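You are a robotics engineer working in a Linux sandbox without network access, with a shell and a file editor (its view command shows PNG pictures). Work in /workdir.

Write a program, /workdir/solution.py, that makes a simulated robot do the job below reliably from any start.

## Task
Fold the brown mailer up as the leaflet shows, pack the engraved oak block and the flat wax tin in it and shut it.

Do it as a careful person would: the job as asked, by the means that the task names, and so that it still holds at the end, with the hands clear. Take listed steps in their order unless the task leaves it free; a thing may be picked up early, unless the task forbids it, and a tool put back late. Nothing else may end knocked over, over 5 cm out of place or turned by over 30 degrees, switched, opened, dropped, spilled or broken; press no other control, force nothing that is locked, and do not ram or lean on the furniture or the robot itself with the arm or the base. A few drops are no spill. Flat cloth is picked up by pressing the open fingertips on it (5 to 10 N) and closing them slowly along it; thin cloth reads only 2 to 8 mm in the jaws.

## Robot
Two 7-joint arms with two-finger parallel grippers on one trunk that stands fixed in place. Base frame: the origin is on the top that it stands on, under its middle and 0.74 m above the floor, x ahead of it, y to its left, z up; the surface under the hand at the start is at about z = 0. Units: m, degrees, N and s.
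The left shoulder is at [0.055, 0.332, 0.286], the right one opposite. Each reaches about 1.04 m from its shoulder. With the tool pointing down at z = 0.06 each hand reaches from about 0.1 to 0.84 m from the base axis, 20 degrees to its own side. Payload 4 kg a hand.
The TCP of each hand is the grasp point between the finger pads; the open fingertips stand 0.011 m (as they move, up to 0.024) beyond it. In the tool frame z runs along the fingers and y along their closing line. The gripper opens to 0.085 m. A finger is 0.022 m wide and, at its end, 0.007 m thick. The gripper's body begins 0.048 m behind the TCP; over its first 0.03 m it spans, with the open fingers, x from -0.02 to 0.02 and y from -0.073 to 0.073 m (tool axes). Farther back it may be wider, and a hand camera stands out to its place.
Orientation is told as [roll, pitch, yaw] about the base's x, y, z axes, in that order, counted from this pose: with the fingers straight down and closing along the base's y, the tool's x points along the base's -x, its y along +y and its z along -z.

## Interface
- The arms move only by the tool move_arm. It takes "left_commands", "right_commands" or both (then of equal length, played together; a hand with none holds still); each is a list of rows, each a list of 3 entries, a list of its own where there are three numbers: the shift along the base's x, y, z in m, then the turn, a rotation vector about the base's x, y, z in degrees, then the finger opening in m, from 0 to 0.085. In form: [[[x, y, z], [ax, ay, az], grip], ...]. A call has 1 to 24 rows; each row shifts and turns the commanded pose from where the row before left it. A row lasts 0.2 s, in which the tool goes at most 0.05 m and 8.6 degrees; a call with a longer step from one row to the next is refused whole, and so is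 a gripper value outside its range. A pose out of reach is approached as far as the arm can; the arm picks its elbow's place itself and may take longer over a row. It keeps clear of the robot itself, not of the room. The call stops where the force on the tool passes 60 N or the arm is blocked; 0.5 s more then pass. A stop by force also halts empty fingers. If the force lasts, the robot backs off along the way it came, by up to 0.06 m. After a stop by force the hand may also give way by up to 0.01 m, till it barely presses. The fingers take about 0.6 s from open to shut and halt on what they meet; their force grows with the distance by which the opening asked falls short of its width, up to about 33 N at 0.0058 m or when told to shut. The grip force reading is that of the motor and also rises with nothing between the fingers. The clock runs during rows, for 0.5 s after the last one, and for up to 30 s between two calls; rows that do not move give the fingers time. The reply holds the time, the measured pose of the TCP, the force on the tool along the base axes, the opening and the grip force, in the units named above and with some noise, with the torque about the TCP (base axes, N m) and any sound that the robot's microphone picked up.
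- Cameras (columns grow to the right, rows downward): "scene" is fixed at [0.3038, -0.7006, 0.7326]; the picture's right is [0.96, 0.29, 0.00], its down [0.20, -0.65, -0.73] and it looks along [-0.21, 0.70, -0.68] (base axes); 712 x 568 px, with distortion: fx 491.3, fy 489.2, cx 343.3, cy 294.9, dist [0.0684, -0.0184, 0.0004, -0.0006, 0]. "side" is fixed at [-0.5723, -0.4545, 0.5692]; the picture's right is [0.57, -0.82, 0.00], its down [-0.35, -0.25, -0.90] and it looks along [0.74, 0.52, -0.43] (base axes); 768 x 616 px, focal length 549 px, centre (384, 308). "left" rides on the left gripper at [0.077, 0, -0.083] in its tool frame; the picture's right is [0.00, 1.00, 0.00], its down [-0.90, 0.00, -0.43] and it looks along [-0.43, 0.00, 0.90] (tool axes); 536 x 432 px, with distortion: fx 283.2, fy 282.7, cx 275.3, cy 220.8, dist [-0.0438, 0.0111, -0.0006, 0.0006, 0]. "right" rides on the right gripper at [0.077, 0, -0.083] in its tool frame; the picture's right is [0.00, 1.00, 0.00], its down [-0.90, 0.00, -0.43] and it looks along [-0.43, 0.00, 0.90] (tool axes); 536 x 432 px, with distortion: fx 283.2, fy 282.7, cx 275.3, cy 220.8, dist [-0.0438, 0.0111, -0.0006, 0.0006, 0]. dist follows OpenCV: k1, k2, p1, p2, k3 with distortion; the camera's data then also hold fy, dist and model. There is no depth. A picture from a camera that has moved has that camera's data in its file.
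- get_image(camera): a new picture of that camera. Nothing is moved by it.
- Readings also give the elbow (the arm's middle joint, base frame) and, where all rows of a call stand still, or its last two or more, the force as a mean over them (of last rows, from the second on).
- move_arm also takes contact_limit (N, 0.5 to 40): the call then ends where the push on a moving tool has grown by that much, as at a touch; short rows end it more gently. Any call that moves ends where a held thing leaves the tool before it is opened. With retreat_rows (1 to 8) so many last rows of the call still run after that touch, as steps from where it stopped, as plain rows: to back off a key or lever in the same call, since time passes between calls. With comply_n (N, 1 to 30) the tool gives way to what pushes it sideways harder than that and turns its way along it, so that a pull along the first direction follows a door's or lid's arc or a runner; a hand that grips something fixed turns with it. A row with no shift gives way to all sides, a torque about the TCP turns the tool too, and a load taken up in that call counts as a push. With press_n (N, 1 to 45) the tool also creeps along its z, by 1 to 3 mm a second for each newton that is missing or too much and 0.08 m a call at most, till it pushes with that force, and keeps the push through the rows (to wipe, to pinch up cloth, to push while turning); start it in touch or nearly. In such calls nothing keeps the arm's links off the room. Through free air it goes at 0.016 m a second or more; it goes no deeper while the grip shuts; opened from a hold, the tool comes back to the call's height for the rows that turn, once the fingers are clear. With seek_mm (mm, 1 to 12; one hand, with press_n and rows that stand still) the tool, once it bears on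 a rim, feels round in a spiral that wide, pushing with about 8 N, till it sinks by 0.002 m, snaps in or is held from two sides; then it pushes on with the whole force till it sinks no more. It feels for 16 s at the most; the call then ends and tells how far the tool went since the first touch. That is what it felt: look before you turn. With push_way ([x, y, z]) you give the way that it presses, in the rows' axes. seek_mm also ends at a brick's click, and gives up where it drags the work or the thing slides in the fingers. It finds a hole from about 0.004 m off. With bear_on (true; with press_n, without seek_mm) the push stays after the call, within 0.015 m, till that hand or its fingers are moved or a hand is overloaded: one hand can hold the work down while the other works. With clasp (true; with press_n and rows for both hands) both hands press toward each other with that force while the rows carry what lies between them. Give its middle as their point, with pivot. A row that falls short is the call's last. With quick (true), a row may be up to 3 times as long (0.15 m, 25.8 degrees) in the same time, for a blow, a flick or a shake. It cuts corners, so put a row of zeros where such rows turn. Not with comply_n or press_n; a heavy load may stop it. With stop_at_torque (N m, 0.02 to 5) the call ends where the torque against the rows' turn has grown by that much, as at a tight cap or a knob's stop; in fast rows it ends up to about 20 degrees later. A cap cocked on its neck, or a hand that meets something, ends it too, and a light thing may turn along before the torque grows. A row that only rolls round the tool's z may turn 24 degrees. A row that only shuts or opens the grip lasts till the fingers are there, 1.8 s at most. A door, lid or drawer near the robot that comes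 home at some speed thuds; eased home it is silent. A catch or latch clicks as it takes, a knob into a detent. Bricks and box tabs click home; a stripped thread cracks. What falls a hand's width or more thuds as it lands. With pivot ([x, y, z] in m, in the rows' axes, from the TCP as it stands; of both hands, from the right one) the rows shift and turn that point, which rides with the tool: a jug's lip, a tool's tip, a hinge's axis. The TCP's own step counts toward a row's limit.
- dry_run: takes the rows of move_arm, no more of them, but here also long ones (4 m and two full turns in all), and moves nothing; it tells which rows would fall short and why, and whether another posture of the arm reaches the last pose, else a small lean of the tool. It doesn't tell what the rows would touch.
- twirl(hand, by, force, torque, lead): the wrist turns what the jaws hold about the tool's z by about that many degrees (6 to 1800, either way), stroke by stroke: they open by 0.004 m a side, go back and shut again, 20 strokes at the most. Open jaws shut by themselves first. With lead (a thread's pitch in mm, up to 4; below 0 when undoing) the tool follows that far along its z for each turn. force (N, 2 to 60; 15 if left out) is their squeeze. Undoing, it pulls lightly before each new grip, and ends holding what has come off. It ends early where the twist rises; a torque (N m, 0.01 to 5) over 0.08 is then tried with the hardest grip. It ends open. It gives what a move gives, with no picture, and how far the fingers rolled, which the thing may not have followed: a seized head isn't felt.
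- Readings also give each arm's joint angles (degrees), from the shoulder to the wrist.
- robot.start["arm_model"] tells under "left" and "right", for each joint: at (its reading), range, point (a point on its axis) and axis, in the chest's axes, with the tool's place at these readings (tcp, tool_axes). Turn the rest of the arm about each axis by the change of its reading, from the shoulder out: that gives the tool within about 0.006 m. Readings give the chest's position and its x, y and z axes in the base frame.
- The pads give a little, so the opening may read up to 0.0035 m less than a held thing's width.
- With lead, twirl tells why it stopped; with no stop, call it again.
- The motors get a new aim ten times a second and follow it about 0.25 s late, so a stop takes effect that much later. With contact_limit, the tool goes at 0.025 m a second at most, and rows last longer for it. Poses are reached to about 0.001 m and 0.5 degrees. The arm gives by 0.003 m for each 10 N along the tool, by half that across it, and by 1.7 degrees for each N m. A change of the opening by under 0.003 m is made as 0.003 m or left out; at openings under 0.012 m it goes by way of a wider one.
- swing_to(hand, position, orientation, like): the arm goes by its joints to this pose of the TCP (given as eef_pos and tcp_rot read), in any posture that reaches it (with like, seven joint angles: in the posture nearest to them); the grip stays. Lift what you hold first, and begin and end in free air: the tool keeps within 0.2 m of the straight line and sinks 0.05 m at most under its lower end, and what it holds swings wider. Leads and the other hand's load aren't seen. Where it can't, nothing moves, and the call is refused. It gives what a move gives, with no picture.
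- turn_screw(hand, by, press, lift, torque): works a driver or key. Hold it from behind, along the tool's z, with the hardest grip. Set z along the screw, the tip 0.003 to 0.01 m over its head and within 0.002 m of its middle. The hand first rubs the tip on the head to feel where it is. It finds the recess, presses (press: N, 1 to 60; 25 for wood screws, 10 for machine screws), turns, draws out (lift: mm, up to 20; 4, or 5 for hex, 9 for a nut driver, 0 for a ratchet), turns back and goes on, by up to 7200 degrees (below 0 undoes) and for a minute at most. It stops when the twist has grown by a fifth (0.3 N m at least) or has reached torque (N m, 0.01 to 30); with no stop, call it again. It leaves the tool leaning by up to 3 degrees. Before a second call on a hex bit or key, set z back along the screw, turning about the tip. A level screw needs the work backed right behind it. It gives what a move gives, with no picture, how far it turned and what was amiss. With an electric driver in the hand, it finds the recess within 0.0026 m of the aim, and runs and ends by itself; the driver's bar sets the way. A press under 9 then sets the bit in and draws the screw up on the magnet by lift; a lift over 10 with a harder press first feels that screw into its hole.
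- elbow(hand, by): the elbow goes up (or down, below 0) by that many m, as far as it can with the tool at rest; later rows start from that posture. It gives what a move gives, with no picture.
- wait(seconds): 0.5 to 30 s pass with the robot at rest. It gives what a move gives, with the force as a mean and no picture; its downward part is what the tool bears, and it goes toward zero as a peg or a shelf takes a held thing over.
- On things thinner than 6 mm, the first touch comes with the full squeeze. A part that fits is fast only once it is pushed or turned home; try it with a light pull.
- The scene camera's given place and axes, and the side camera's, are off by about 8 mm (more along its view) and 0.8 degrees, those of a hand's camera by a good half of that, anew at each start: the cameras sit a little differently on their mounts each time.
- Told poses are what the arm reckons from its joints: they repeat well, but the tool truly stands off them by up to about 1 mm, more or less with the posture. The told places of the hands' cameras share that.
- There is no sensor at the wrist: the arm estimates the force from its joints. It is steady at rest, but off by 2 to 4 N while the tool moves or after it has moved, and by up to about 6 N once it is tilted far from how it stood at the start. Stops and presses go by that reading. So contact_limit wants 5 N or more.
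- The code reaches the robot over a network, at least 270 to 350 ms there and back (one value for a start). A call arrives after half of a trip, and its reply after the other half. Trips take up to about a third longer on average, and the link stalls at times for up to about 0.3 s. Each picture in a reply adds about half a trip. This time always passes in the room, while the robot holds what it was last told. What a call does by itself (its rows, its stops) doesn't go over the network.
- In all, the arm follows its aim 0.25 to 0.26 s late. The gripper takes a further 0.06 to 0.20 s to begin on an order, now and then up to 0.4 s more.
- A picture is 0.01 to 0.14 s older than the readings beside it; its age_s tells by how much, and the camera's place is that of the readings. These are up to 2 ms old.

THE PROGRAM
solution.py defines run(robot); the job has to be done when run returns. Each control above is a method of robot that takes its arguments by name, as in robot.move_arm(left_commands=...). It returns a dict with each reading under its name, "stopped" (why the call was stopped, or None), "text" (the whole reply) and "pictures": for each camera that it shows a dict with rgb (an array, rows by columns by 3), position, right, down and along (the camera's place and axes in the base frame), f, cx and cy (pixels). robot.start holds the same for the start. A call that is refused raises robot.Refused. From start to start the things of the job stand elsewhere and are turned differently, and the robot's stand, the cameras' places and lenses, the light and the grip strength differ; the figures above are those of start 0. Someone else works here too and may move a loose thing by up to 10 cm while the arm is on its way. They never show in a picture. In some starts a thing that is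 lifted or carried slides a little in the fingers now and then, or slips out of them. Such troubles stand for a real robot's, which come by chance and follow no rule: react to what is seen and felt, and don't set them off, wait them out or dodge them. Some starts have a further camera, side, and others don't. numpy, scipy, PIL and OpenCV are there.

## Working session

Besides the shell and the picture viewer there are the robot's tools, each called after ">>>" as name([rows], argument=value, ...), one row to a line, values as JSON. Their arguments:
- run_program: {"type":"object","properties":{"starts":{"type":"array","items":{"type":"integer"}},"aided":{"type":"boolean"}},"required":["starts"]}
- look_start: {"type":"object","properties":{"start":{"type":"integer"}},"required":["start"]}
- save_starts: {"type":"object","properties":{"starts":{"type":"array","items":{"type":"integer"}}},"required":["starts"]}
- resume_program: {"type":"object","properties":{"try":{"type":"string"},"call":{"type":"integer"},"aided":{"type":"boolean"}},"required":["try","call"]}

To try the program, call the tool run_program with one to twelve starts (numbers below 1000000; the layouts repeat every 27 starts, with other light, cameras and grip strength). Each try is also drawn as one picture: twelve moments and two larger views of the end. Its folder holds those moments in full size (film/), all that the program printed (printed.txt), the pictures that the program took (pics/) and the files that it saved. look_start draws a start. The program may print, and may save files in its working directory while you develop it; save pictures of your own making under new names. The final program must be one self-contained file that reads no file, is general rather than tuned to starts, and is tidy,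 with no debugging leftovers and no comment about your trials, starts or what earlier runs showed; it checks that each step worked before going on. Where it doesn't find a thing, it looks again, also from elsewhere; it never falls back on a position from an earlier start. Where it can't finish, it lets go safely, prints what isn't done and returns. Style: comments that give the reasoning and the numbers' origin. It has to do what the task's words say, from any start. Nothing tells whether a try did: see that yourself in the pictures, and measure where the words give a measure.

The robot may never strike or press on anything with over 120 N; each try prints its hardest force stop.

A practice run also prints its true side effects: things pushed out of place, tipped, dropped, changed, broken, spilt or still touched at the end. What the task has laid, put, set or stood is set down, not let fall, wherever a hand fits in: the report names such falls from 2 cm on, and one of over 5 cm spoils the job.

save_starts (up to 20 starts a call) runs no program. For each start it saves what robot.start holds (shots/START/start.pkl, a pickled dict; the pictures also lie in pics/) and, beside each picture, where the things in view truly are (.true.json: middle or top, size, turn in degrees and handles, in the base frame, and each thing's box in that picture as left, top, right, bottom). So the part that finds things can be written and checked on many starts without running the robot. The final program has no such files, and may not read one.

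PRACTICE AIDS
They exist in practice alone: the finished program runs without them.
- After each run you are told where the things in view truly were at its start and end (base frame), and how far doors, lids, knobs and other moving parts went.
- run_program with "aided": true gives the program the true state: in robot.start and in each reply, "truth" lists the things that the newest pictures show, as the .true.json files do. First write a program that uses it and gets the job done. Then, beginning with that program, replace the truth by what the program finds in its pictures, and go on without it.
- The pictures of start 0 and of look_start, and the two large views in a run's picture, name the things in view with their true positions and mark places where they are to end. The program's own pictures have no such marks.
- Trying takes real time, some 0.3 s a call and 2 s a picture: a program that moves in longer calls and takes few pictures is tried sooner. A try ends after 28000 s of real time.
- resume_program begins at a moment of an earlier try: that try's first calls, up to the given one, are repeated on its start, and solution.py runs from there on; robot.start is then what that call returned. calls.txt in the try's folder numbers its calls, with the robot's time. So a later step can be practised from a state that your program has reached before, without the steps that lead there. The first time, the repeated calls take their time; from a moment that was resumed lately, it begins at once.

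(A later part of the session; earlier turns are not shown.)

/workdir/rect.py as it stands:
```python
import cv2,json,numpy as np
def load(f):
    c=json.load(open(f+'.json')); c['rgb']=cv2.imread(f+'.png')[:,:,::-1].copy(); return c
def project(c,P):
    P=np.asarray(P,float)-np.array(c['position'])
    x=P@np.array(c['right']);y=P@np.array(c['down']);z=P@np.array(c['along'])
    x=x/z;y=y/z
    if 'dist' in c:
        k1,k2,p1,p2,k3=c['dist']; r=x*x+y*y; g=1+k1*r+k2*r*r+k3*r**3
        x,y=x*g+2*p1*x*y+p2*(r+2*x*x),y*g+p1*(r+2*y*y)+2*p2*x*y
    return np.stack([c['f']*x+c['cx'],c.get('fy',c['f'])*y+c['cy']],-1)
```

```bash
cd /workdir && cat final/e_job.py
```

```text
# ---------------------------------------------------------------- the job

def placed(box, keys, side=1):
    """Keys in the mailer's frame, each a pose or (pose, opening), as keys for that side's hand."""
    return [(box @ key[0].on_side(side), key[1]) if isinstance(key, tuple) else box @ key.on_side(side)
            for key in keys]


def apart(one, other):
    """How far two places differ: mm, with a degree as the 2 mm it makes at the mailer's side."""
    return np.linalg.norm((one.p - other.p)[:2]) + 2 * abs(wrap(one.yaw - other.yaw))


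class Job:
    def __init__(self, robot):
        self.arms = Arms(robot)
        self.eyes = Eyes(self.arms)
        self.box = None      # the mailer's place
        self.angles = {}     # its folds
        self.loose = []      # the raised panels that nothing holds at their angle
        self.items = {}      # where the block and the tin lie on the table; None for one that is lost
        self.bare = None     # the plan's cells of bare table
        self.holder = self.grip = None   # the hand that pinches the front wall, and its pose on the mailer

    # ------------------------------------------------------------ looking

    def shape(self):
        return mailer_shape(self.box, self.angles)

    def rest(self, *hands):
        for hand in hands or SIDE:
            watch = WATCH.on_side(SIDE[hand])
            if np.linalg.norm(self.arms.at[hand].p - watch.p) > 1:
                self.arms.travel(hand, watch, 85)

    def look(self, *hands, expect=None):
        """Measures the mailer anew. With `expect`, it is trouble if it is not where it was."""
        views = [self.eyes.view(hand) for hand in hands or SIDE]
        before = self.box
        self.box, self.angles = self.eyes.follow_mailer(views, self.box, self.angles, self.loose)
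        if expect and apart(before, self.box) > expect:
            raise Trouble('the mailer has moved')
        return views

    def measure(self, views, options):
        """Takes, of several sets of angles, the one whose silhouette suits the pictures best."""
        self.angles = min(({**self.angles, **option} for option in options),
                          key=lambda angles: misfit(views, mailer_shape(self.box, angles)))

    def approach(self, hand, hover, side=1):
        """Goes over the work and looks once more, since things may be moved while the arm travels."""
        self.arms.travel(hand, eased(hand, self.box @ hover.on_side(side)), 85)
        other = OTHER[hand]
        return self.look(hand, *[other] * int(self.arms.at[other].p[2] > 100), expect=20)

    def survey(self, lookouts):
        self.arms.play({hand: [(self.arms.at[hand].at_height(360), 85)] for hand in SIDE})
        views = []
        for lookout in lookouts:
            for hand, side in SIDE.items():
                self.arms.swing(hand, lookout.on_side(side))
            views += [self.eyes.view(hand) for hand in SIDE]
        return views

    def find_things(self):
        views = self.survey(LOOKOUTS)
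        self.eyes.learn_table(views)
        self.box = self.eyes.find_blank(views) or self.eyes.find_blank(views + self.survey(MORE_LOOKOUTS))
        if not self.box:
            raise Trouble('the mailer is not in sight')
        self.bare = shares(views)['bare'] > 0.5
        self.items = {name: self.eyes.find_item(name, views, self.shape()) for name in ITEM_WIDTH}
        for name in self.items:
            self.place_of(name)

    def place_of(self, name):
        """Where an item lies. One that is lost is looked for, from other places too."""
        views = []
        for lookouts in (LOOKOUTS, MORE_LOOKOUTS):
            if not self.items[name]:
                views += self.survey(lookouts)
                self.items[name] = self.eyes.find_item(name, views, self.shape())
        if not self.items[name]:
            raise Trouble(f'the {name} is not in sight')
        return self.items[name]

    # ------------------------------------------------------------ holding and moving the mailer

    def work(self, hand, keys, side=1, **options):
        return self.arms.move(hand, *placed(self.box, keys, side), **options)

    def both(self, keys, **options):
        return self.arms.play({hand: placed(self.box, keys, side) for hand, side in SIDE.items()}, **options)

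    def hold_down(self, hand, press):
        """Shut fingers on the base; 11 mm past the touch the arm's give makes about 25 N."""
        self.approach(hand, press.shifted(0, 0, 130))
        self.work(hand, [(press.shifted(0, 0, 130), 0), press.shifted(0, 0, 12)])
        if not self.arms.lower(hand, 20):
            raise Trouble('felt nothing to press on')
        self.arms.move(hand, (self.box @ press).at_height(self.arms.at[hand].p[2] - 11), step=5)

    def pinch(self, hand, grip):
        """Takes the front wall. It leans out by up to 20 degrees, so the fingers start further out."""
        if self.holder == hand and np.allclose(self.grip.p, grip.p, atol=10):
            return
        self.let_go()
        self.rest(OTHER[hand])
        self.approach(hand, grip.shifted(-7, 0, 130))
        self.work(hand, [(grip.shifted(-8, 0, 0).at_height(95), 55)])
        if not self.work(hand, [grip.shifted(-5, 0, 0).at_height(40), grip], contact_limit=12):
            raise Trouble('the fingers met something on their way over the front wall')
        self.arms.grip(hand, 0)
        self.holder, self.grip = hand, grip
        self.angles['front'] = 90
        self.check_pinch()

    def check_pinch(self):
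        if not 1.2 < self.arms.width(self.holder) < 2 * CARD:
            raise Trouble('the front wall is not between the fingers')

    def carry(self, *places):
        self.arms.move(self.holder, *[place @ self.grip for place in places], step=15)
        self.box = places[-1]
        self.check_pinch()

    def let_go(self):
        if self.holder:
            hand, self.holder = self.holder, None
            self.arms.grip(hand, 40)
            self.work(hand, [self.grip.shifted(-4, 0, 0).at_height(110)])
            self.rest(hand)

    def bring(self, stand):
        """Takes the mailer to a stand by its front wall, with a new pinch where the wrist runs out."""
        for _ in range(4):
            if apart(self.box, stand) < 10:
                return
            self.let_go()
            way = clear_way(self.box, stand)
            hand, grip, reach = plan_pinch(way)
            if reach < 2:
                break
            self.pinch(hand, grip)
            self.carry(*way[1:reach])
            self.let_go()
            self.look()
        if apart(self.box, stand) > 10:
            raise Trouble('could not bring the mailer to where it can be worked on')

    def hold_at(self, hand, grip, stand):
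        """Ends with that pinch at that stand."""
        if self.holder != hand and not feasible(hand, self.box @ grip, 55):
            self.bring(BOX_STAND.shifted(0, -20 - 20 * SIDE[hand], 0))
        self.pinch(hand, grip)
        self.carry(stand)

    def draw_blank(self):
        """Slides the flat blank from under the mast, a finger in each notch between ear and wing.

        Fingers that only press on the card slip on it as easily as it slips on the table."""
        way = straight_way(self.box, FRONT_STAND)

        def finger(hand, place, u, v, z):
            options = [eased(hand, place @ pose(u, v, z, 0, 0, camera).on_side(SIDE[hand])) for camera in (180, 0)]
            tip = options[0 if hand == 'right' else 1]
            return tip.shifted(0, 0, abs(tip.R[2, :2]) @ PAD)

        def fingers(*keys, step=15):
            self.arms.play({hand: [(finger(hand, *key), 0) for key in keys] for hand in SIDE}, step)

        for hand in SIDE:
            self.arms.travel(hand, finger(hand, self.box, 146, 152, 130), 85)
        self.look(expect=20)
        fingers((self.box, 146, 152, 130), (self.box, 146, 152, 12), step=30)
        fingers((self.box, 146, 152, -1.2), (self.box, 138.3, 133, -1.2), step=6)
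        fingers(*[(place, 138.3, 133, -1.2) for place in way[1:]], step=8)
        self.box = FRONT_STAND
        fingers((self.box, 143, 145, -1), (self.box, 143, 145, 100))
        self.rest()
        self.look()

    # ------------------------------------------------------------ the block and the tin

    def bench(self):
        """The cells that the blank and the fingers round it will pass over."""
        places = [side_stand(side, x, y) for side in (1, -1) for x, y in ((168, 38), (232, 66))]
        if 'back' not in self.angles:
            places += clear_way(self.box, BACK_STAND) + straight_way(BACK_STAND, MIDDLE_STAND)
        if not self.angles and abs(self.box.yaw) < 90:
            places += straight_way(self.box, FRONT_STAND)
        return grown(np.any([footprint(mailer_shape(place, {})) for place in places], axis=0), 32 / CELL)

    def obstacles(self, name):
        """For each hand, what it has to keep off while it moves this item."""
        raised = edge_points([part for panel, part in zip(PANELS, self.shape())
                              if panel.endswith(('lid', 'tuck', 'wing'))])[::3]
        balls = [TRUNK, np.c_[raised, np.zeros(len(raised))][raised[:, 2] > 30]]
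        balls += [beads(place((-25 * (other == 'block'), 0, 0)), place((25 * (other == 'block'), 0, 0)), 28)
                  for other, place in self.items.items() if other != name and place]
        return {hand: np.vstack(balls + [self.arms.balls(OTHER[hand])]) for hand in SIDE}

    def park(self, name):
        """Sets an item down on bare table off the bench, where a hand can take it from straight above."""
        place = self.place_of(name)
        taken = self.bench() | footprint([part for other, at in self.items.items() if other != name and at
                                          for part in item_shape(other, at)])
        free = (self.bare | grown(footprint(item_shape(name, place)), 6)) & ~taken
        room = cv2.distanceTransform(np.uint8(ndimage.binary_closing(free, iterations=2)), cv2.DIST_L2, 5) * CELL
        spots = PLAN_CORNER + 5 * CELL * np.argwhere(room[::5, ::5] > np.linalg.norm(ITEM_SLABS[name].corners[0]) + 14)
        spots = [spot for spot in spots if -60 < spot[0] < 380
                 and any(feasible(hand, pose(*spot, 3, 0, 0, 0), 85) and feasible(hand, pose(*spot, 3, 0, 0, 90 * side), 85)
                         for hand, side in SIDE.items())]
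        spots.sort(key=lambda spot: np.linalg.norm(spot - place.p[:2]))
        goals = [(spot, range(0, 360, 45)) for spot in spots[:150]]
        set_down = self.transfer(name, goals, (0, 10, -10, 20, -20, 30, -30, 40, -40), into=None)
        if not set_down:
            raise Trouble(f'found no place for the {name} that a hand can take it to')
        self.items[name] = set_down

    def transfer(self, name, goals, leans, into):
        """Picks an item up and sets it down at one of the goals. Returns its new place, or None if
        no hand can do that."""
        arms, place = self.arms, self.place_of(name)
        self.rest()
        plan = plan_transfer(name, place, goals, leans, self.obstacles(name), into)
        if not plan:
            return None
        hand, grasp, keys, end = plan
        goal = end @ grasp.inverse() @ place
        arms.travel(hand, grasp.backed(ITEM_HOVER), 85)
        seen = self.items[name] = self.eyes.find_item(name, [self.eyes.view(hand)], self.shape())
        if seen:
            seen = flat(*seen.p[:2], place.yaw + (name == 'block') * wrap(2 * (seen.yaw - place.yaw)) / 2)
        if not seen or apart(seen, place) > 25:
            raise Trouble(f'the {name} is no longer where it was')
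        grasp = seen @ place.inverse() @ grasp
        arms.move(hand, grasp.backed(45))
        if not arms.move(hand, grasp, contact_limit=10):
            raise Trouble(f'the fingers met something on their way down to the {name}')
        arms.grip(hand, 0)
        self.items[name] = None

        def check_grasp():
            if abs(arms.width(hand) - ITEM_WIDTH[name]) > 6:
                raise Trouble(f'the {name} is not in the fingers')

        def set_down(tip):
            arms.move(hand, tip.at_height(arms.at[hand].p[2]))
            arms.move(hand, tip.shifted(0, 0, -4), step=5, contact_limit=8)
            check_grasp()
            return arms.at[hand].p[2] < tip.p[2] + 12

        def release():
            arms.grip(hand, ITEM_WIDTH[name] + 7)
            arms.move(hand, arms.at[hand].backed(ITEM_HOVER))

        check_grasp()
        arms.move(hand, *keys)
        check_grasp()
        if into:
            self.look(OTHER[hand])
            end = self.box @ into.inverse() @ end
        if (into and apart(self.box, into) > 30) or not set_down(end):
            arms.move(hand, *keys[::-1])
            set_down(grasp)
            release()
            self.items[name] = seen
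            raise Trouble(f'the {name} did not go into its place')
        release()
        self.rest()
        return goal

    def clear_bench(self):
        for name in self.items:
            if (footprint(item_shape(name, self.place_of(name))) & self.bench()).any():
                self.park(name)

    def pack(self, name):
        self.bring(BOX_STAND)
        self.let_go()
        (u, v), cameras = BERTHS[name]
        for _ in range(2):
            goals = [(self.box((u, v, 0))[:2], [self.box.yaw + camera for camera in cameras])]
            if self.transfer(name, goals, (0, 6, -6), into=self.box):
                del self.items[name]
                return
            self.park(name)   # it lies where it can only be taken at a slant
        raise Trouble(f'no hand can take the {name} into the mailer')

    # ------------------------------------------------------------ the folds

    def raise_front(self):
        self.clear_bench()
        self.rest()
        if not plan_front(self.box) and not self.angles and abs(self.box.yaw) < 90:
            self.draw_blank()
        plan = plan_front(self.box)
        if not plan:
            raise Trouble('the hands cannot get at the front wall')
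        holder, press, lifter, keys = plan
        self.hold_down(holder, press)
        outside = keys[0].shifted(-15, 0, 0)
        self.approach(lifter, outside.shifted(0, 0, 130))
        self.work(lifter, [(outside.shifted(0, 0, 130), 0), outside.at_height(12)])
        self.work(lifter, [outside], step=5)
        self.work(lifter, keys, step=7)
        self.arms.wait(3)
        away = Frame(keys[-1].R, (-100, keys[-1].p[1], 54))
        self.work(lifter, [away, away.at_height(130)])
        self.rest(lifter)
        self.work(holder, [press.shifted(0, 0, 100)])
        self.rest()
        self.angles['front'], self.loose = 76, ['front']
        self.measure(self.look(), [{'front': angle} for angle in range(0, 100, 5)])
        if self.angles['front'] < 60:
            raise Trouble('the front wall did not stay up')

    def lift_lid(self):
        """Stands the lid up far enough for a hand to get behind the back wall.
< truncated lines 321-338 >
...0)], step=30)
        self.rest('left')
        self.measure([self.eyes.view('left')], [{'back': lift * 0.55, 'lid': lift * 0.45} for lift in range(0, 80, 5)])
        if self.angles['back'] + self.angles['lid'] < 35:
            raise Trouble('the lid did not come up')

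    def raise_back(self):
        self.clear_bench()
        self.bring(BACK_STAND)
        press = pose(-25, BACK_LINE, CARD, -13, 0, 180)
        self.hold_down('right', press)
        self.loose = ['front']
        if self.angles.get('back', 0) + self.angles.get('lid', 0) < 35:
            self.lift_lid()
        # The leaning hand drives in under the lid and folds the wall over. Further than this, the
        # flat side walls would lever the ears far backward.
        inward = [pose(u, BACK_LINE, z, lean, 0, 0) for u, z, lean in (
            (285, 150, 0), (275, 60, 10), (235, 20, 22), (200, 12, 26), (180, 12, 31), (150, 26, 35), (120, 36, 35))]
        arc = [behind('back', angle, (HALF_DEPTH + 52, BACK_LINE), aim(np.interp(angle, (105, 165), (35, 28)), 0, 0))
               for angle in range(55, 166, 10)]
        self.arms.travel('left', self.box @ inward[0], 0)
        self.work('left', inward[1:4], step=25)
        self.work('left', inward[4:] + arc, step=10)
        self.arms.wait(5)
        self.work('left', arc[-2:2:-1] + [pose(u, BACK_LINE, z, lean, 0, 0) for u, z, lean in (
            (120, 45, 33), (170, 45, 30), (235, 35, 20), (280, 45, 5), (285, 150, 0))], step=20)
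        self.rest('left')
        self.work('right', [press.shifted(0, 0, 110)])
        self.rest()
        self.angles.update({'back': 80, 'lid': -30, 'left back ear': -20, 'right back ear': -20})
        self.loose = ['front', 'back', 'lid']
        self.measure(self.look(), [{'back': back, 'lid': lift - back}
                                   for back in range(0, 100, 8) for lift in range(24, 80, 6)])
        if self.angles['back'] < 62:
            raise Trouble('the back wall did not stay up')

    def side_look(self, hand):
        """Looks at one side from over its middle. The holder's pose on the mailer follows from it."""
        views = self.approach(hand, pose(0, 130, 170, 0, 0, 90), SIDE[hand])
        self.grip = self.box.inverse() @ self.arms.at[self.holder]
        return views

    def hold_for(self, hand, x, y):
        """The other hand takes the front wall, well away from the side where this one is to work."""
        side = SIDE[hand]
        self.hold_at(OTHER[hand], pinch_at(-45, -90).on_side(side), side_stand(side, x, y))

    def fold_ears(self, hand):
        arms, side = self.arms, SIDE[hand]
        self.hold_for(hand, 205, 54)
        self.side_look(hand)
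        arms.grip(hand, 0)
        arms.swing(hand, self.box @ FRONT_EAR[0].at_height(90).on_side(side))
        self.work(hand, FRONT_EAR, side, step=15)
        arms.wait(4)
        self.work(hand, FRONT_EAR[-2:3:-1] + [pose(-15, 135, 32, 0, 0, 30), pose(-10, 140, 100, 0, 0, 30)], side, step=20)
        for part, step in ((BACK_EAR[:4], 25), (BACK_EAR[4:], 15)):
            stands = [side_stand(side, *at) for at, _ in part]
            arms.play({hand: [eased(hand, stand @ key.on_side(side)) for stand, (_, key) in zip(stands, part)],
                       self.holder: [stand @ self.grip for stand in stands]}, step)
            self.box = stands[-1]
        arms.wait(4)
        self.work(hand, [BACK_EAR[-2][1], BACK_EAR[-3][1], pose(10, 140, 40, 10, 15, 60), pose(0, 150, 130, 10, 10, 60)],
                  side, step=20)
        self.check_pinch()
        ears = (f'{hand} front ear', f'{hand} back ear')
        self.angles.update(dict.fromkeys(ears, 85))
        views = self.side_look(hand)
        for ear in ears:
            self.measure(views, [{ear: angle} for angle in (-20, 0, 30, 85)])
        if min(self.angles[ear] for ear in ears) < 85:
            raise Trouble('an ear did not stay in')

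    def roll_wall(self, hand):
        arms, side = self.arms, SIDE[hand]
        self.hold_for(hand, 232, 66)
        self.side_look(hand)
        arms.clicks = 0
        # The holder tips the mailer up, so that the fingers get under the side panel.
        arms.grip(hand, 0)
        outside = pose(-8, 280, 12, 20, 32, 80)
        arms.swing(hand, self.box @ outside.at_height(110).on_side(side))
        self.work(hand, [outside], side)
        held = arms.at[self.holder]
        arms.move(self.holder, held.shifted(6, 0, 38), step=10)
        self.work(hand, [outside.shifted(0, -10, -3), outside.shifted(0, -37, -3)], side, step=10)
        arms.play({self.holder: [held], hand: placed(self.box, SIDE_WALL[:1], side)}, step=10)
        self.work(hand, SIDE_WALL[1:], side, step=13)
        # The outer pad stays on the outer wall while the inner one draws the inner wall to it.
        for opening in (30, 24, 18, 0):
            self.work(hand, [(pose(0, 106 - max(opening, 10) / 2, 9, 0, 0, 0), opening)], side)
        arms.grip(hand, 40)
        self.work(hand, [pose(0, 101, 90, 0, 0, 0)], side)
        # A push on top, 4 mm past the touch, sends the two tabs into their slots.
        arms.grip(hand, 0)
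        self.work(hand, [pose(0, 98, 76, 0, 0, 0)], side)
        self.work(hand, [pose(0, 98, 66, 0, 0, 0)], side, step=3)
        arms.wait(2)
        self.work(hand, [pose(0, 98, 130, 0, 0, 0)], side)
        if not arms.clicks:
            raise Trouble('its tabs did not click home')
        self.angles.update({f'{hand} outer': 90, f'{hand} top': 82, f'{hand} inner': 98, f'{hand} front ear': 90,
                            f'{hand} back ear': 90, 'front': 90, 'back': 88})
        self.loose = ['lid']

    def hold_by_the_right(self):
        """A shallow pinch, over what is packed, leaning out of the other hand's way."""
        self.hold_at('right', pinch_at(-55, 90, z=35, lean_v=-10), TUCK_STAND)

    def stand_lid(self, radius):
        """Pushes the lid 14 degrees past upright, from behind its far end; it springs back to upright."""
        def key(elevation):
            return pose(HALF_DEPTH + radius * cosd(elevation) + 12, 30, WALL + radius * sind(elevation) - 19)

        self.rest('left')
        self.look('left')
        start = min(80, 90 + self.angles['lid'] - 6)
        behind_lid = key(start).shifted(8, 0, 0)
        self.arms.travel('left', self.box @ behind_lid.at_height(280), 0)
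        self.work('left', [behind_lid] + [key(e) for e in np.linspace(start, 104, 8)], step=15)
        self.arms.wait(3)
        self.work('left', [key(86), key(86).shifted(10, 0, 60)], step=30)
        self.rest('left')
        self.angles['lid'] = 0
        self.measure(self.look('left'), [{'lid': angle} for angle in range(-50, 20, 3)])
        if self.angles['lid'] < -15:
            raise Trouble('the lid did not stay upright')

    def open_lid_upright(self):
        self.hold_by_the_right()
        self.stand_lid(LID + 63)

    def crease_wings(self):
        """Both at once, so that their pulls cancel and the box needs no holder."""
        if self.holder:
            self.carry(BOX_STAND)
        self.let_go()
        self.bring(BOX_STAND)
        self.rest()
        self.look()
        lid = self.angles['lid']
        for hand, side in SIDE.items():
            self.arms.travel(hand, self.box @ wing_grip(lid, 0).backed(125).on_side(side), 70)
        if not self.both([wing_grip(lid, 0)], contact_limit=8):
            raise Trouble('the fingers met something on their way over the wings')
        self.both([(wing_grip(lid, 0), 0)])
        if not all(1.2 < self.arms.width(hand) < 2 * CARD for hand in SIDE):
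            raise Trouble('a wing is not between the fingers')
        self.both([wing_grip(lid * (1 - wing / 105), wing) for wing in range(15, 106, 15)])
        self.arms.wait(3)
        self.both([wing_grip(0, wing) for wing in (90, 75, 62)])
        self.both([(wing_grip(0, 62), 30)])
        self.both([wing_grip(0, 62).backed(125)])
        self.rest()
        wings = ('left wing', 'right wing')
        self.angles.update({'lid': 0, **dict.fromkeys(wings, 60)})
        views = self.look()
        for wing in wings:
            self.measure(views, [{wing: angle} for angle in range(0, 90, 10)])
        if min(self.angles[wing] for wing in wings) < 40:
            raise Trouble('a wing did not keep its crease')

    def crease_tuck(self):
        """The lid is drawn back as the tuck is rolled forward, so that the hand stays nearly upright."""
        self.hold_by_the_right()
        self.rest('left')
        self.look('left', expect=20)
        grip = tuck_grip(self.angles['lid'], 0)
        self.arms.travel('left', self.box @ grip.backed(75), 50)
        if not self.work('left', [grip], contact_limit=8):
            raise Trouble('the fingers met something on their way over the tuck')
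        self.arms.grip('left', 0)
        if not 1.2 < self.arms.width('left') < 2 * CARD:
            raise Trouble('the tuck is not between the fingers')
        self.work('left', [tuck_grip(*key) for key in ((-20, 20), (-40, 40), (-58, 58), (-62, 75), (-62, 92), (-62, 108))],
                  step=15)
        self.arms.wait(3)
        self.work('left', [tuck_grip(-50, 86), tuck_grip(-36, 63)])
        self.arms.grip('left', 40)
        self.work('left', [tuck_grip(-36, 63).backed(55)])
        self.rest('left')
        self.angles.update(lid=-25, tuck=55)
        self.measure(self.look('left'), [{'tuck': angle} for angle in range(0, 90, 5)])
        if self.angles['tuck'] < 35:
            raise Trouble('the tuck did not keep its crease')

    def stand_lid_again(self):
        self.hold_by_the_right()
        self.stand_lid(LID)
        self.carry(BOX_STAND)
        self.let_go()

    def lower_lid(self):
        """Each hand holds a wing square to the lid and brings it down inside the side wall. There
        the wings' friction keeps the lid about half shut, if it is let back slowly."""
        self.rest()
        self.look()
        start, opening = corner_hold(-3, 60, 8, 26, 84)
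        for hand, side in SIDE.items():
            self.arms.travel(hand, self.box @ start.shifted(8, 55, 55).on_side(side), 85)
        self.look(expect=20)
        self.both([(start.shifted(*by), opening) for by in ((8, 55, 55), (4, 28, 10), (2, 4, 0))], step=15)
        self.both([corner_hold(*key) for key in (
            (0, 80, 8, 26, 84), (0, 99, 8, 26, 84), (10, 99, 8, 25, 84), (20, 99, 8, 24, 84), (30, 99, 10, 23, 85),
            (40, 99, 12, 22, 86), (50, 99, 14, 22, 87), (65, 97, 17, 22, 91))], step=8)
        self.arms.wait(3)
        self.both([corner_hold(65, 84, 17, 22, 91)], step=8)
        self.both([corner_hold(lid, 84, 15, 22, 91) for lid in range(58, 29, -7)], step=3)
        last = corner_hold(30, 84, 15, 22, 91)[0]
        self.both([last.shifted(15, 60, 15), last.shifted(15, 80, 60)], step=20)
        self.rest()
        self.box = self.box @ flat(-9, 0)   # the push on the lid slides the box
        self.angles.update({'lid': 44, 'left wing': 88, 'right wing': 88})
        self.measure(self.look(), [{'lid': angle} for angle in range(-10, 70, 3)])
        if self.angles['lid'] < 33:
            raise Trouble('the wings did not stay inside the walls')

    def tuck_in(self):
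        """One hand backs the box. The other bends the tuck under and leads it behind the front wall."""
        self.approach('left', pose(100, 20, 140, 12, 0, 0))
        self.work('left', [(pose(85, 20, 45, 15, 0, 0), 80), pose(69, 20, 40, 15, 0, 0)], step=15)
        keys = [nose_hold(*key) for key in (
            (45, 70, 48, 92, 4), (46, 80, 48, 92, 4), (47, 92, 48, 90, 4), (48, 105, 47, 84, 3), (49, 118, 46, 80),
            (58, 118, 40, 78), (64, 114, 34, 78), (70, 108, 26, 80), (75, 104, 17, 84))]
        self.arms.travel('right', self.box @ keys[0][0].shifted(0, 0, 50), keys[0][1])
        self.work('right', keys, step=10)
        last, opening = keys[-1]
        self.work('right', [(last.shifted(*(-8 * last.R[:, 1])), opening + 16)])
        self.work('right', [last.shifted(-12, 0, 30)], step=5)
        over = pose(-30, 0, 150, -10, 0, 90)
        self.work('right', [over])
        self.arms.grip('right', 0)
        self.work('right', [over.at_height(69)], step=12)
        self.arms.wait(4)
        self.work('right', [over])
        self.work('left', [pose(95, 20, 150, 15, 0, 0)])
        self.rest()
        self.angles.update(lid=90, tuck=90)
        self.measure(self.look(), [{'lid': lid, 'tuck': tuck} for lid in range(90, 29, -5) for tuck in (90, 50)])
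        if self.angles['lid'] < 85 or self.angles['tuck'] < 90:
            raise Trouble('the lid did not stay shut')

    # ------------------------------------------------------------ the whole

    def back_off(self):
        """Opens the fingers, draws them back the way they point, and lifts the hands clear."""
        self.holder = None
        for hand in SIDE:
            if self.arms.at[hand].p[2] < LANE - 40:
                if 1.2 < self.arms.width(hand) < 20:
                    self.arms.grip(hand, 35)
                self.arms.move(hand, self.arms.at[hand].backed(90), step=20)
        self.rest()

    def steps(self):
        return [('find the mailer, the block and the tin', self.find_things),
                ('raise the front wall', self.raise_front),
                ('raise the back wall', self.raise_back),
                ('fold in the left ears', lambda: self.fold_ears('left')),
                ('fold in the right ears', lambda: self.fold_ears('right')),
                ('roll the right wall over', lambda: self.roll_wall('right')),
                ('roll the left wall over', lambda: self.roll_wall('left')),
                ('pack the block', lambda: self.pack('block')),
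                ('pack the tin', lambda: self.pack('tin')),
                ('stand the lid upright', self.open_lid_upright),
                ('crease the wings', self.crease_wings),
                ('crease the tuck', self.crease_tuck),
                ('stand the lid upright again', self.stand_lid_again),
                ('lower the lid with its wings inside', self.lower_lid),
                ('tuck the lid in', self.tuck_in)]

    def attempt(self, what, step):
        """Tries a step up to four times, with a fresh look after each trouble."""
        for again in range(4):
            try:
                if again and self.box:
                    self.look()
                step()
                return True
            except Trouble as trouble:
                print(f'Trying to {what}: {trouble}.')
            try:
                self.back_off()
            except Trouble as trouble:
                print(f'Backing off: {trouble}.')
        return False


def run(robot):
    job = Job(robot)
    steps = job.steps()
    for index, (what, step) in enumerate(steps):
        if not job.attempt(what, step):
            print('Not done: ' + '; '.join(what for what, _ in steps[index:]) + '.')
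            return
    print('The mailer is folded, packed and shut.')
```

```bash
cd /workdir && sed -n 315,345p final/e_job.py; cat final/dbg.py; cat sim.py; cat lay.py; cat mont.py; cat top.py
```

```text
        self.measure(self.look(), [{'front': angle} for angle in range(0, 100, 5)])
        if self.angles['front'] < 60:
            raise Trouble('the front wall did not stay up')

    def lift_lid(self):
        """Stands the lid up far enough for a hand to get behind the back wall.

        The finger takes the tuck's edge up by friction, as at the front wall. Once that has left
        the edge a little off the table, the finger can go deeper and sweep it over."""
        outside = lid_edge(0, 258, 0)
        self.approach('left', outside.at_height(130))
        self.work('left', [(outside.at_height(130), 0), outside.at_height(10)])
        # Where the lid hangs over the table's edge it droops, and the finger has to go lower.
        self.arms.lower('left', 24)
        under = 2.5 - self.arms.at['left'].p[2]
        self.work('left', [lid_edge(0, 256, under), lid_edge(0, 244, under)], step=5)
        self.work('left', [lid_edge(angle, radius, under + 0.5 * (angle > 2)) for angle, radius in (
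            (1, 244), (2, 244), (5, 244), (10, 243.3), (15, 242.3), (20, 240.7), (24, 239.3), (28, 238))], step=12)
        self.arms.wait(2)
        self.work('left', [lid_edge(*key) for key in ((20, 245, 3), (12, 252, 3), (6, 262, 3), (0, 262, 0))], step=20)
        sweep = [lid_edge(angle, 246 - 0.12 * angle, 22, max(0, angle - 60) / 2) for angle in (6, *range(10, 101, 10))]
        self.work('left', sweep, step=22)
        self.arms.wait(3)
        self.work('left', sweep[9:4:-1] + [pose(300, BACK_LINE, 150)], step=30)
        self.rest('left')
        self.measure([self.eyes.view('left')], [{'back': lift * 0.55, 'lid': lift * 0.45} for lift in range(0, 80, 5)])
        if self.angles['back'] + self.angles['lid'] < 35:
            raise Trouble('the lid did not come up')

    def raise_back(self):
        self.clear_bench()
np.set_printoptions(suppress=True,precision=1,linewidth=200)
SHORT={'front wall':'front','back wall':'back','lid':'lid','tuck flap':'tuck'}
for a in SIDE:
    for k,v in(('front ear','front ear'),('back ear','back ear'),('outer wall','outer'),('wall top','top'),('inner wall','inner'),('lid wing','wing')): SHORT[a+' '+k]=a+' '+v
class Truth:
    def __init__(s,robot): s.robot=robot; s.ang={}; s.things={}; s.M=None
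    def take(s,lst):
        th={x['name']:x for x in lst}; s.things.update(th); s.new={}
        for k,x in th.items():
            if 'now' in x and k[13:] in SHORT: s.new[SHORT[k[13:]]]=x['now']
        s.ang.update(s.new); m=th.get('brown mailer')
        if m:
            yaw=m['yaw']+90; c=vec(*m['centre'])*1000
            A=[(0,0)];B=[c[:2]]
            for k,x in th.items():
                if 'pivot' in x and k[13:] in('left outer wall','right outer wall','back wall','front wall'):
                    A.append(PANELS[SHORT[k[13:]]][1]); B.append(vec(*x['pivot'][:2])*1000)
            A=np.array(A,float);B=np.array(B)
            s.M=flat(*(B-A@turn([0,0,yaw])[:2,:2].T).mean(0),yaw)
        return s.M
    def __call__(s,cam='scene'): return s.take(s.robot.get_image(camera=cam)['truth'])
def fm(M): return f'({M.p[0]:.1f},{M.p[1]:.1f},{M.yaw:.1f})'
def st(arms,M,h,tag=''):
    r=arms.reply; T=arms.measured(h)
    print(tag,h[0],r['t'],M.inverse()(T.p),'F',M.R.T@vec(*r[h+'_force']),'g',round(arms.width(h),1),'q',[round(x) for x in r[h+'_joint angles']],r['stopped'] or '')
"""offline: kinematic fake with perfect perception"""
import sys,time,pickle; sys.path.insert(0,'/workdir')
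from lay import layout
for f in('a_geo','b_arms','c_eyes','d_plan','e_job','dbg'): exec(open(f'/workdir/final/{f}.py').read())
class Fake:
    class Refused(Exception): pass
    def __init__(s,n):
        s.start=dict(pickle.load(open(f'/workdir/shots/{n}/start.pkl','rb'))); s.start['text']=''; s.r=dict(s.start); s.job=None; s.bad={}; s.t=0; s.leaf=None; s.step=''
    def pose(s,h): return Frame(Rotation.from_euler('xyz',s.r[h+'_tcp_rot'],degrees=True).as_matrix()@DOWN,vec(*s.r[h+'_eef_pos'])*1000)
    def put(s,h,T):
        s.r[h+'_tcp_rot']=Rotation.from_matrix(T.R@DOWN).as_euler('xyz',degrees=True); s.r[h+'_eef_pos']=T.p/1000
        tip=T.backed(-TIP); s.r[h+'_elbow']=arm_balls(h,tip)[-1,:3]/1000
        g=s.g.get(h,85); B=arm_balls(h,tip,g); o=OTHER[h]; span=np.linalg.norm(from_shoulder(h,tip))
        m={'near':span-250,'far':715-span,'trunk':gap(B,TRUNK),'other':gap(B,arm_balls(o,s.pose(o).backed(-TIP),s.g.get(o,85)))-5,'wall':505-(B[:,0]+B[:,3]).max()}
        for i,x in enumerate(vec(175,126,175,175,175,117,175)-abs(posture(h,tip))): m['j%d'%(i+1)]=x
        if s.leaf:
            q=s.leaf.inverse()(B[:,:3]); k=(abs(q[:,0])<210+B[:,3]*.7)&(q[:,2]<265+B[:,3])
            if k.any(): m['leaf']=((-96+.5*q[k,2]-q[k,1])*.894-B[k,3]).min()
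        for k,x in m.items():
            key=(s.step,h[0],k)
            if x<0 and x<s.bad.get(key,(0,))[0]: s.bad[key]=(round(x),np.round(tip.p))
    g={}
    def done(s,txt=''): s.r['stopped']=txt or None; s.r['text']=''; return dict(s.r)
    def move_arm(s,contact_limit=None,**kw):
        n=len(next(iter(kw.values()))); s.t+=.2*n+.9
        for i in range(n):
            for k,rows in kw.items():
                h=k[:-9]; d,rv,g=rows[i]; assert np.linalg.norm(d)<=.05 and np.linalg.norm(rv)<=8.6,(d,rv)
                T=s.pose(h); s.g={**s.g,h:g*1000}; T=Frame(turn(rv)@T.R,T.p+vec(*d)*1000); s.put(h,T)
                s.r[h+'_grip_width']=g or (s.w/1000)
                if contact_limit in(7,) and T.backed(-TIP).p[2]<2: return s.done(f'stopped in row {i+1}')
        return s.done()
    w=3
    def swing_to(s,hand,position,orientation,like):
        s.t+=2.6; s.put(hand,Frame(Rotation.from_euler('xyz',orientation,degrees=True).as_matrix()@DOWN,vec(*position)*1000)); return s.done()
    def wait(s,seconds): s.t+=seconds+.4; s.done(); s.r['text']='heard: click'; return dict(s.r)
def sim(n,verbose=False,jit=0):
    th=layout(n); M=Truth(None).take(list(th.values())); rb=Fake(n); job=Job(rb); rng=np.random.default_rng(jit)
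    at=lambda x:flat(x['centre'][0]*1000,x['centre'][1]*1000,x['yaw'])
    if jit: M=flat(*(M.p[:2]+rng.uniform(-40,40,2)),M.yaw+rng.uniform(-10,10))
    if 'mailer leaflet' in th: rb.leaf=at(th['mailer leaflet'])
    log=[]; truth={'block':at(th['engraved oak block']),'tin':at(th['flat wax tin'])}
    def find():
        job.box=M; job.items=dict(truth)
        X,Y=np.meshgrid(*(PLAN_CORNER[i]+CELL*np.arange(PLAN_SIZE[i]) for i in(0,1)),indexing='ij')
        if abs(M.yaw)<90: job.bare=(X>-40)&(X<480)&(abs(Y-M.p[1]+(190 if M.p[1]<0 else 0)*1)<680)&~((X>320)&(Y<M.p[1]-160))
        else: job.bare=(X>-10)&(X<300)&(abs(Y-M.p[1]-60)<650)
        job.bare&=(np.hypot(X,Y)>60)&(np.hypot(X-60,abs(Y)-330)>60); job.rest()
    job.find_things=find; job.eyes.view=lambda h:None; job.eyes.follow_mailer=lambda v,p,a,l:(p,a)
    job.eyes.find_item=lambda name,v,m:job.items[name] or truth[name]
    def measure(v,o):
        if len(o)==16 and 'back' in o[0]: job.angles.update(o[10])
    job.measure=measure
    tr=job.transfer
    def transfer(name,goals,leans,into):
        rb.w=ITEM_WIDTH[name]; t=time.time(); r=tr(name,goals,leans,into); rb.w=3; log.append(f"{name}>{'box' if into and r else r and np.round(r.p[:2])}"); return r
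    job.transfer=transfer
    for nm in('draw_blank','pinch'):
        def w(*a,f=getattr(job,nm),nm=nm):
            if nm!='pinch' or job.holder!=a[0]: log.append('cage' if not a else f'p{a[0][0]}{a[1].p[1]:.0f}')
            return f(*a)
        setattr(job,nm,w)
    t=time.time()
    for what,step in job.steps():
        rb.step=what[:22]
        try: step()
        except Trouble as e: log.append(f'!!{what}: {e}'); break
    print(n,fm(M),' '.join(log),round(rb.t),f'cpu{time.time()-t:.0f}')
    return rb.bad
if __name__=='__main__':
    from multiprocessing import Pool
    S=list(map(int,sys.argv[1:])) or range(27); allb={}
    with Pool(6) as p:
        for n,b in zip(S,p.map(sim,S)):
            for k,v in b.items(): allb.setdefault(k,[]).append((v[0],n,v[1]))
    for k,v in allb.items(): v.sort(key=lambda x:x[0]); print(k,v[0],len(v))
import json,glob,pickle,numpy as np
def layout(s):
    th={}
    for f in glob.glob(f'/workdir/shots/{s}/pics/*.true.json'):
        for x in json.load(open(f))['things']: th[x['name']]=x
    return th
if __name__=='__main__':
  for s in range(27):
    th=layout(s); st=pickle.load(open(f'shots/{s}/start.pkl','rb'))
    f=lambda n,o=0:'(%4d %4d %4d)'%(th[n]['centre'][0]*1000,th[n]['centre'][1]*1000,(th[n]['yaw']+o+180)%360-180) if n in th else '       -        '
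    print(s,'M',f('brown mailer',90),'B',f('engraved oak block'),'T',f('flat wax tin')[:10],'L',f('mailer leaflet'),'side' if 'side' in st['pictures'] else '',np.round(np.array(st['pictures']['scene']['position'])*100).astype(int),np.round(np.array(st['left_eef_pos'])*100).astype(int),np.round(np.array(st['right_eef_pos'])*100).astype(int),[k for k in th if not k.startswith(('brown','engr','flat','mailer'))] or '',th['engraved oak block']['size'] if s<3 else '')
import sys,cv2,numpy as np
def mont(files,out,cols=3,w=600,labels=None):
    ims=[]
    for i,f in enumerate(files):
        im=cv2.imread(f) if isinstance(f,str) else f
        h=int(im.shape[0]*w/im.shape[1]); im=cv2.resize(im,(w,h),interpolation=cv2.INTER_AREA if w<im.shape[1] else cv2.INTER_CUBIC)
        lab=labels[i] if labels else (f[-34:] if isinstance(f,str) else str(i))
        cv2.putText(im,lab,(3,14),0,0.45,(0,255,255),1)
        ims.append(im)
    H=max(i.shape[0] for i in ims)
    ims=[np.pad(i,((0,H-i.shape[0]),(0,0),(0,0))) for i in ims]
    while len(ims)%cols: ims.append(ims[0]*0)
    cv2.imwrite(out,np.vstack([np.hstack(ims[i:i+cols]) for i in range(0,len(ims),cols)]))
if __name__=='__main__':
    mont(sys.argv[4:],sys.argv[1],int(sys.argv[2]),int(sys.argv[3]))
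from rect import *
from mont import mont
import sys
ims=[];lab=[]
for s in map(int,sys.argv[2:]):
    c=load(f'shots/{s}/pics/000_scene')
    k=300
    X,Y=np.meshgrid(np.arange(.7,-.35,-1/k),np.arange(.8,-.8,-1/k),indexing='ij')
    m=project(c,np.stack([X,Y,X*0],-1)).astype(np.float32)
    im=cv2.remap(c['rgb'][:,:,::-1],m[...,0],m[...,1],cv2.INTER_LINEAR)
    px=lambda x,y:(int((.8-y)*k),int((.7-x)*k))
    for x in np.arange(-.3,.71,.1):
        for y in np.arange(-.8,.81,.1): cv2.circle(im,px(x,y),1,(0,0,255),-1)
    for p in((0,0),(.06,.33),(.06,-.33)): cv2.circle(im,px(*p),int(.047*k),(0,255,0),1)
    cv2.line(im,px(.5,.8),px(.5,-.8),(255,0,0),1)
    ims.append(im);lab.append(str(s))
mont(ims,sys.argv[1],4,480,lab)
```

View /workdir/start0/pics/000_scene.png

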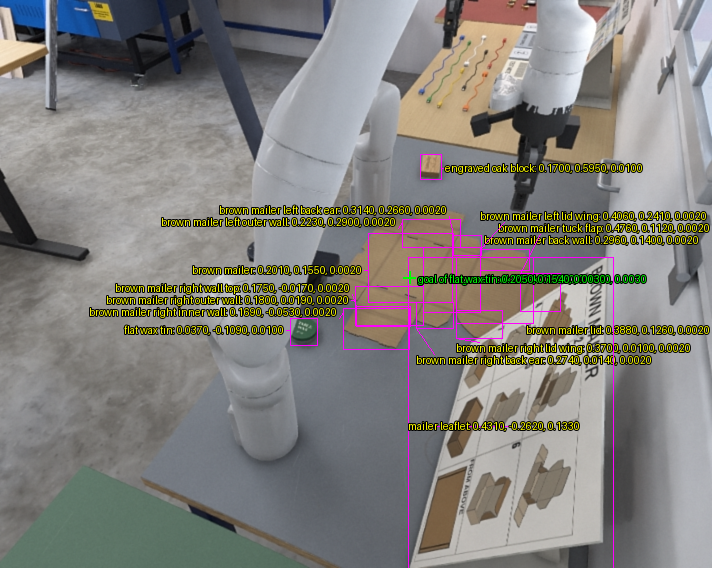

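```bash
cd /workdir && python3 lay.py; ls v | head -50; cat v/lay27.py
```

```text
0 M ( 201  155   -9) B ( 170  595   96) T (  37 -109 L ( 431 -262  -95) side [ 30 -70  73] [17 66 32] [37  5 29]  [0.1, 0.052, 0.019]
1 M ( 137   46    3) B ( 353  367  -67) T ( 255 -182 L ( 437 -311  -93) side [-21 -47  93] [46 42 23] [38 -2 33]  [0.1, 0.052, 0.019]
2 M ( 188  133    7) B ( 115  637  -56) T ( 150 -185 L ( 432 -220  -98) side [-94 -77 114] [ 6 80 24] [37  4 31]  [0.1, 0.052, 0.019]
3 M ( 196 -142 -161) B ( 207 -478 -158) T (  50  234 L        -         side [ 83  89 155] [37 -4 34] [ 45 -57  31]  
4 M ( 210  180  156) B (  70 -149 -175) T ( 140  617 L (-107  618   82) side [121 103 130] [ 6 68 33] [37  6 29]  
5 M ( 173  -80  178) B ( 209 -435  -59) T (  84  156 L        -         side [63 70 65] [37 -5 32] [ 39 -49  30]  
6 M ( 116  157    0) B ( 272  565  -87) T ( 156 -213 L ( 428 -216  -95) side [-36  75 122] [50 56 24] [38  2 31]  
7 M ( 126 -115    3) B (  62  181   60) T ( 195 -444 L ( 382 -574  -96) side [  6 -37 151] [37 -4 24] [ 41 -52  30]  
8 M ( 201  117  -27) B ( 173  425 -132) T ( 242 -147 L        -         side [-90 -73 134] [ 6 80 28] [37  6 32]  
9 M ( 169  159   13) B ( 145  552   86) T ( 121 -228 L ( 441 -226  -96) side [-94 -81 114] [ 6 80 29] [37  5 28]  
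10 M ( 205  -94  153) B ( 194 -449  -10) T ( 151  205 L        -         side [100 114 127] [54 -4 30] [  6 -80  28]  
11 M ( 145 -119  -15) B ( 335   81  127) T (  59 -544 L ( 392 -576  -96) side [-24  40  64] [37 -5 29] [ 44 -46  32]  
12 M ( 195  127  -23) B ( 276  426   70) T ( 243 -129 L ( 441 -326  -96) side [ 38 -63  94] [51 56 26] [38  2 32]  
13 M ( 171  139 -167) B (  59 -208   34) T ( 314  508 L        -         side [108 -96 109] [43 62 26] [38  2 23]  
14 M ( 142  146  163) B ( 201 -122  110) T (  51  610 L        -         side [37 97 82] [39 46 31] [38  1 29]  
15 M ( 207  -83 -168) B ( 185 -560 -154) T (  36  155 L        -         side [100  78 154] [37 -4 24] [  6 -80  28]  
16 M ( 153  132   14) B ( 171  568  -43) T (  23 -103 L ( 433 -311  -96) side [-31 -52  91] [21 78 27] [38  2 31]  
17 M ( 173  111    8) B ( 262  386  -89) T ( 156 -222 L        -         side [-25 -41  92] [42 50 29] [37  6 33]  
18 M ( 213   86   -8) B ( 358  300   38) T (  78 -214 L ( 430 -322  -99) side [ -65 -114  119] [47 46 27] [45 -8 26]  
19 M ( 200  126   25) B ( 181  427   92) T ( 140 -210 L        -         side [ 28 -78  73] [38 50 33] [38  3 32]  
20 M ( 110  161   -1) B ( 249  489  -36) T ( 119 -151 L ( 405 -270  -97) side [-23 -63 127] [42 62 26] [37  6 26]  
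21 M ( 120 -135  177) B ( 221 -455  -53) T ( 212  301 L        -         side [ 6 61 93] [54 -5 33] [ 41 -58  29]  
22 M ( 141  120 -174) B (  15 -143   27) T ( 287  480 L        -         side [42 97 69] [43 46 26] [37  3 25]  
23 M ( 160  144 -162) B (  54 -176   43) T ( 232  455 L        -         side [ 38 108  67] [44 55 31] [38  3 26]  
24 M ( 176   87  -13) B ( 175  400  -37) T ( 221 -133 L        -         side [-31 -69 119] [45 57 27] [38  3 26]  
25 M ( 147  160   -1) B ( 190  494  -43) T ( 101 -225 L ( 431 -317  -92) side [-52 -99 143] [ 6 68 34] [38  1 33]  
26 M ( 191   86  -16) B ( 192  543   77) T ( 205 -330 L        -         side [ 30 106 131] [ 9 80 25] [37  3 28]  
a.png
b.png
lay27.py
mean.npy
import sys; sys.path.insert(0,'/workdir')
from lay import layout
for f in('a_geo','b_arms','c_eyes','dbg'): exec(open(f'/workdir/final/{f}.py').read())
ims=[]
for s in range(27):
    th=layout(s); T=Truth(None); M=T.take(list(th.values()))
    k=.26; im=np.full((250,380,3),255,np.uint8); px=lambda P:np.int32(np.c_[(720-P[:,1])*k,(640-P[:,0])*k])
    for n,p in PANELS.items(): cv2.polylines(im,[px(M(np.c_[np.array(p[3]),np.zeros(len(p[3]))]))],True,(0,0,220) if n=='front' else (40,90,150),1,cv2.LINE_AA)
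    for c,r in(((0,0),52),((60,330),48),((60,-330),48)): cv2.circle(im,px(np.array([c]))[0],int(r*k),(90,90,90),-1)
    for n,nm,col in(('block','engraved oak block',(0,140,255)),('tin','flat wax tin',(0,160,0))):
        x=th[nm]; cv2.fillPoly(im,[px(flat(x['centre'][0]*1000,x['centre'][1]*1000,x['yaw'])(ITEM_SLABS[n].corners[ITEM_SLABS[n].faces[0]]))],col)
    x=th.get('mailer leaflet')
    if x: cv2.polylines(im,[px(flat(x['centre'][0]*1000,x['centre'][1]*1000,x['yaw'])(np.array([(-210,-96,0),(210,-96,0),(210,96,0),(-210,96,0)])))],True,(255,0,0),1)
    cv2.putText(im,str(s),(3,16),0,.6,(0,0,0),1); cv2.rectangle(im,(0,0),(379,249),(0,0,0),1); ims.append(im)
ims.append(im*0)
cv2.imwrite('/workdir/v/a.png',np.vstack([np.hstack(ims[i:i+4]) for i in range(0,28,4)]))
```

```bash
cd /workdir && python3 v/lay27.py && python3 top.py v/b.png 0 1 3 4 6 7 11 13 14 18 20 22
```

```text
(no output)
```

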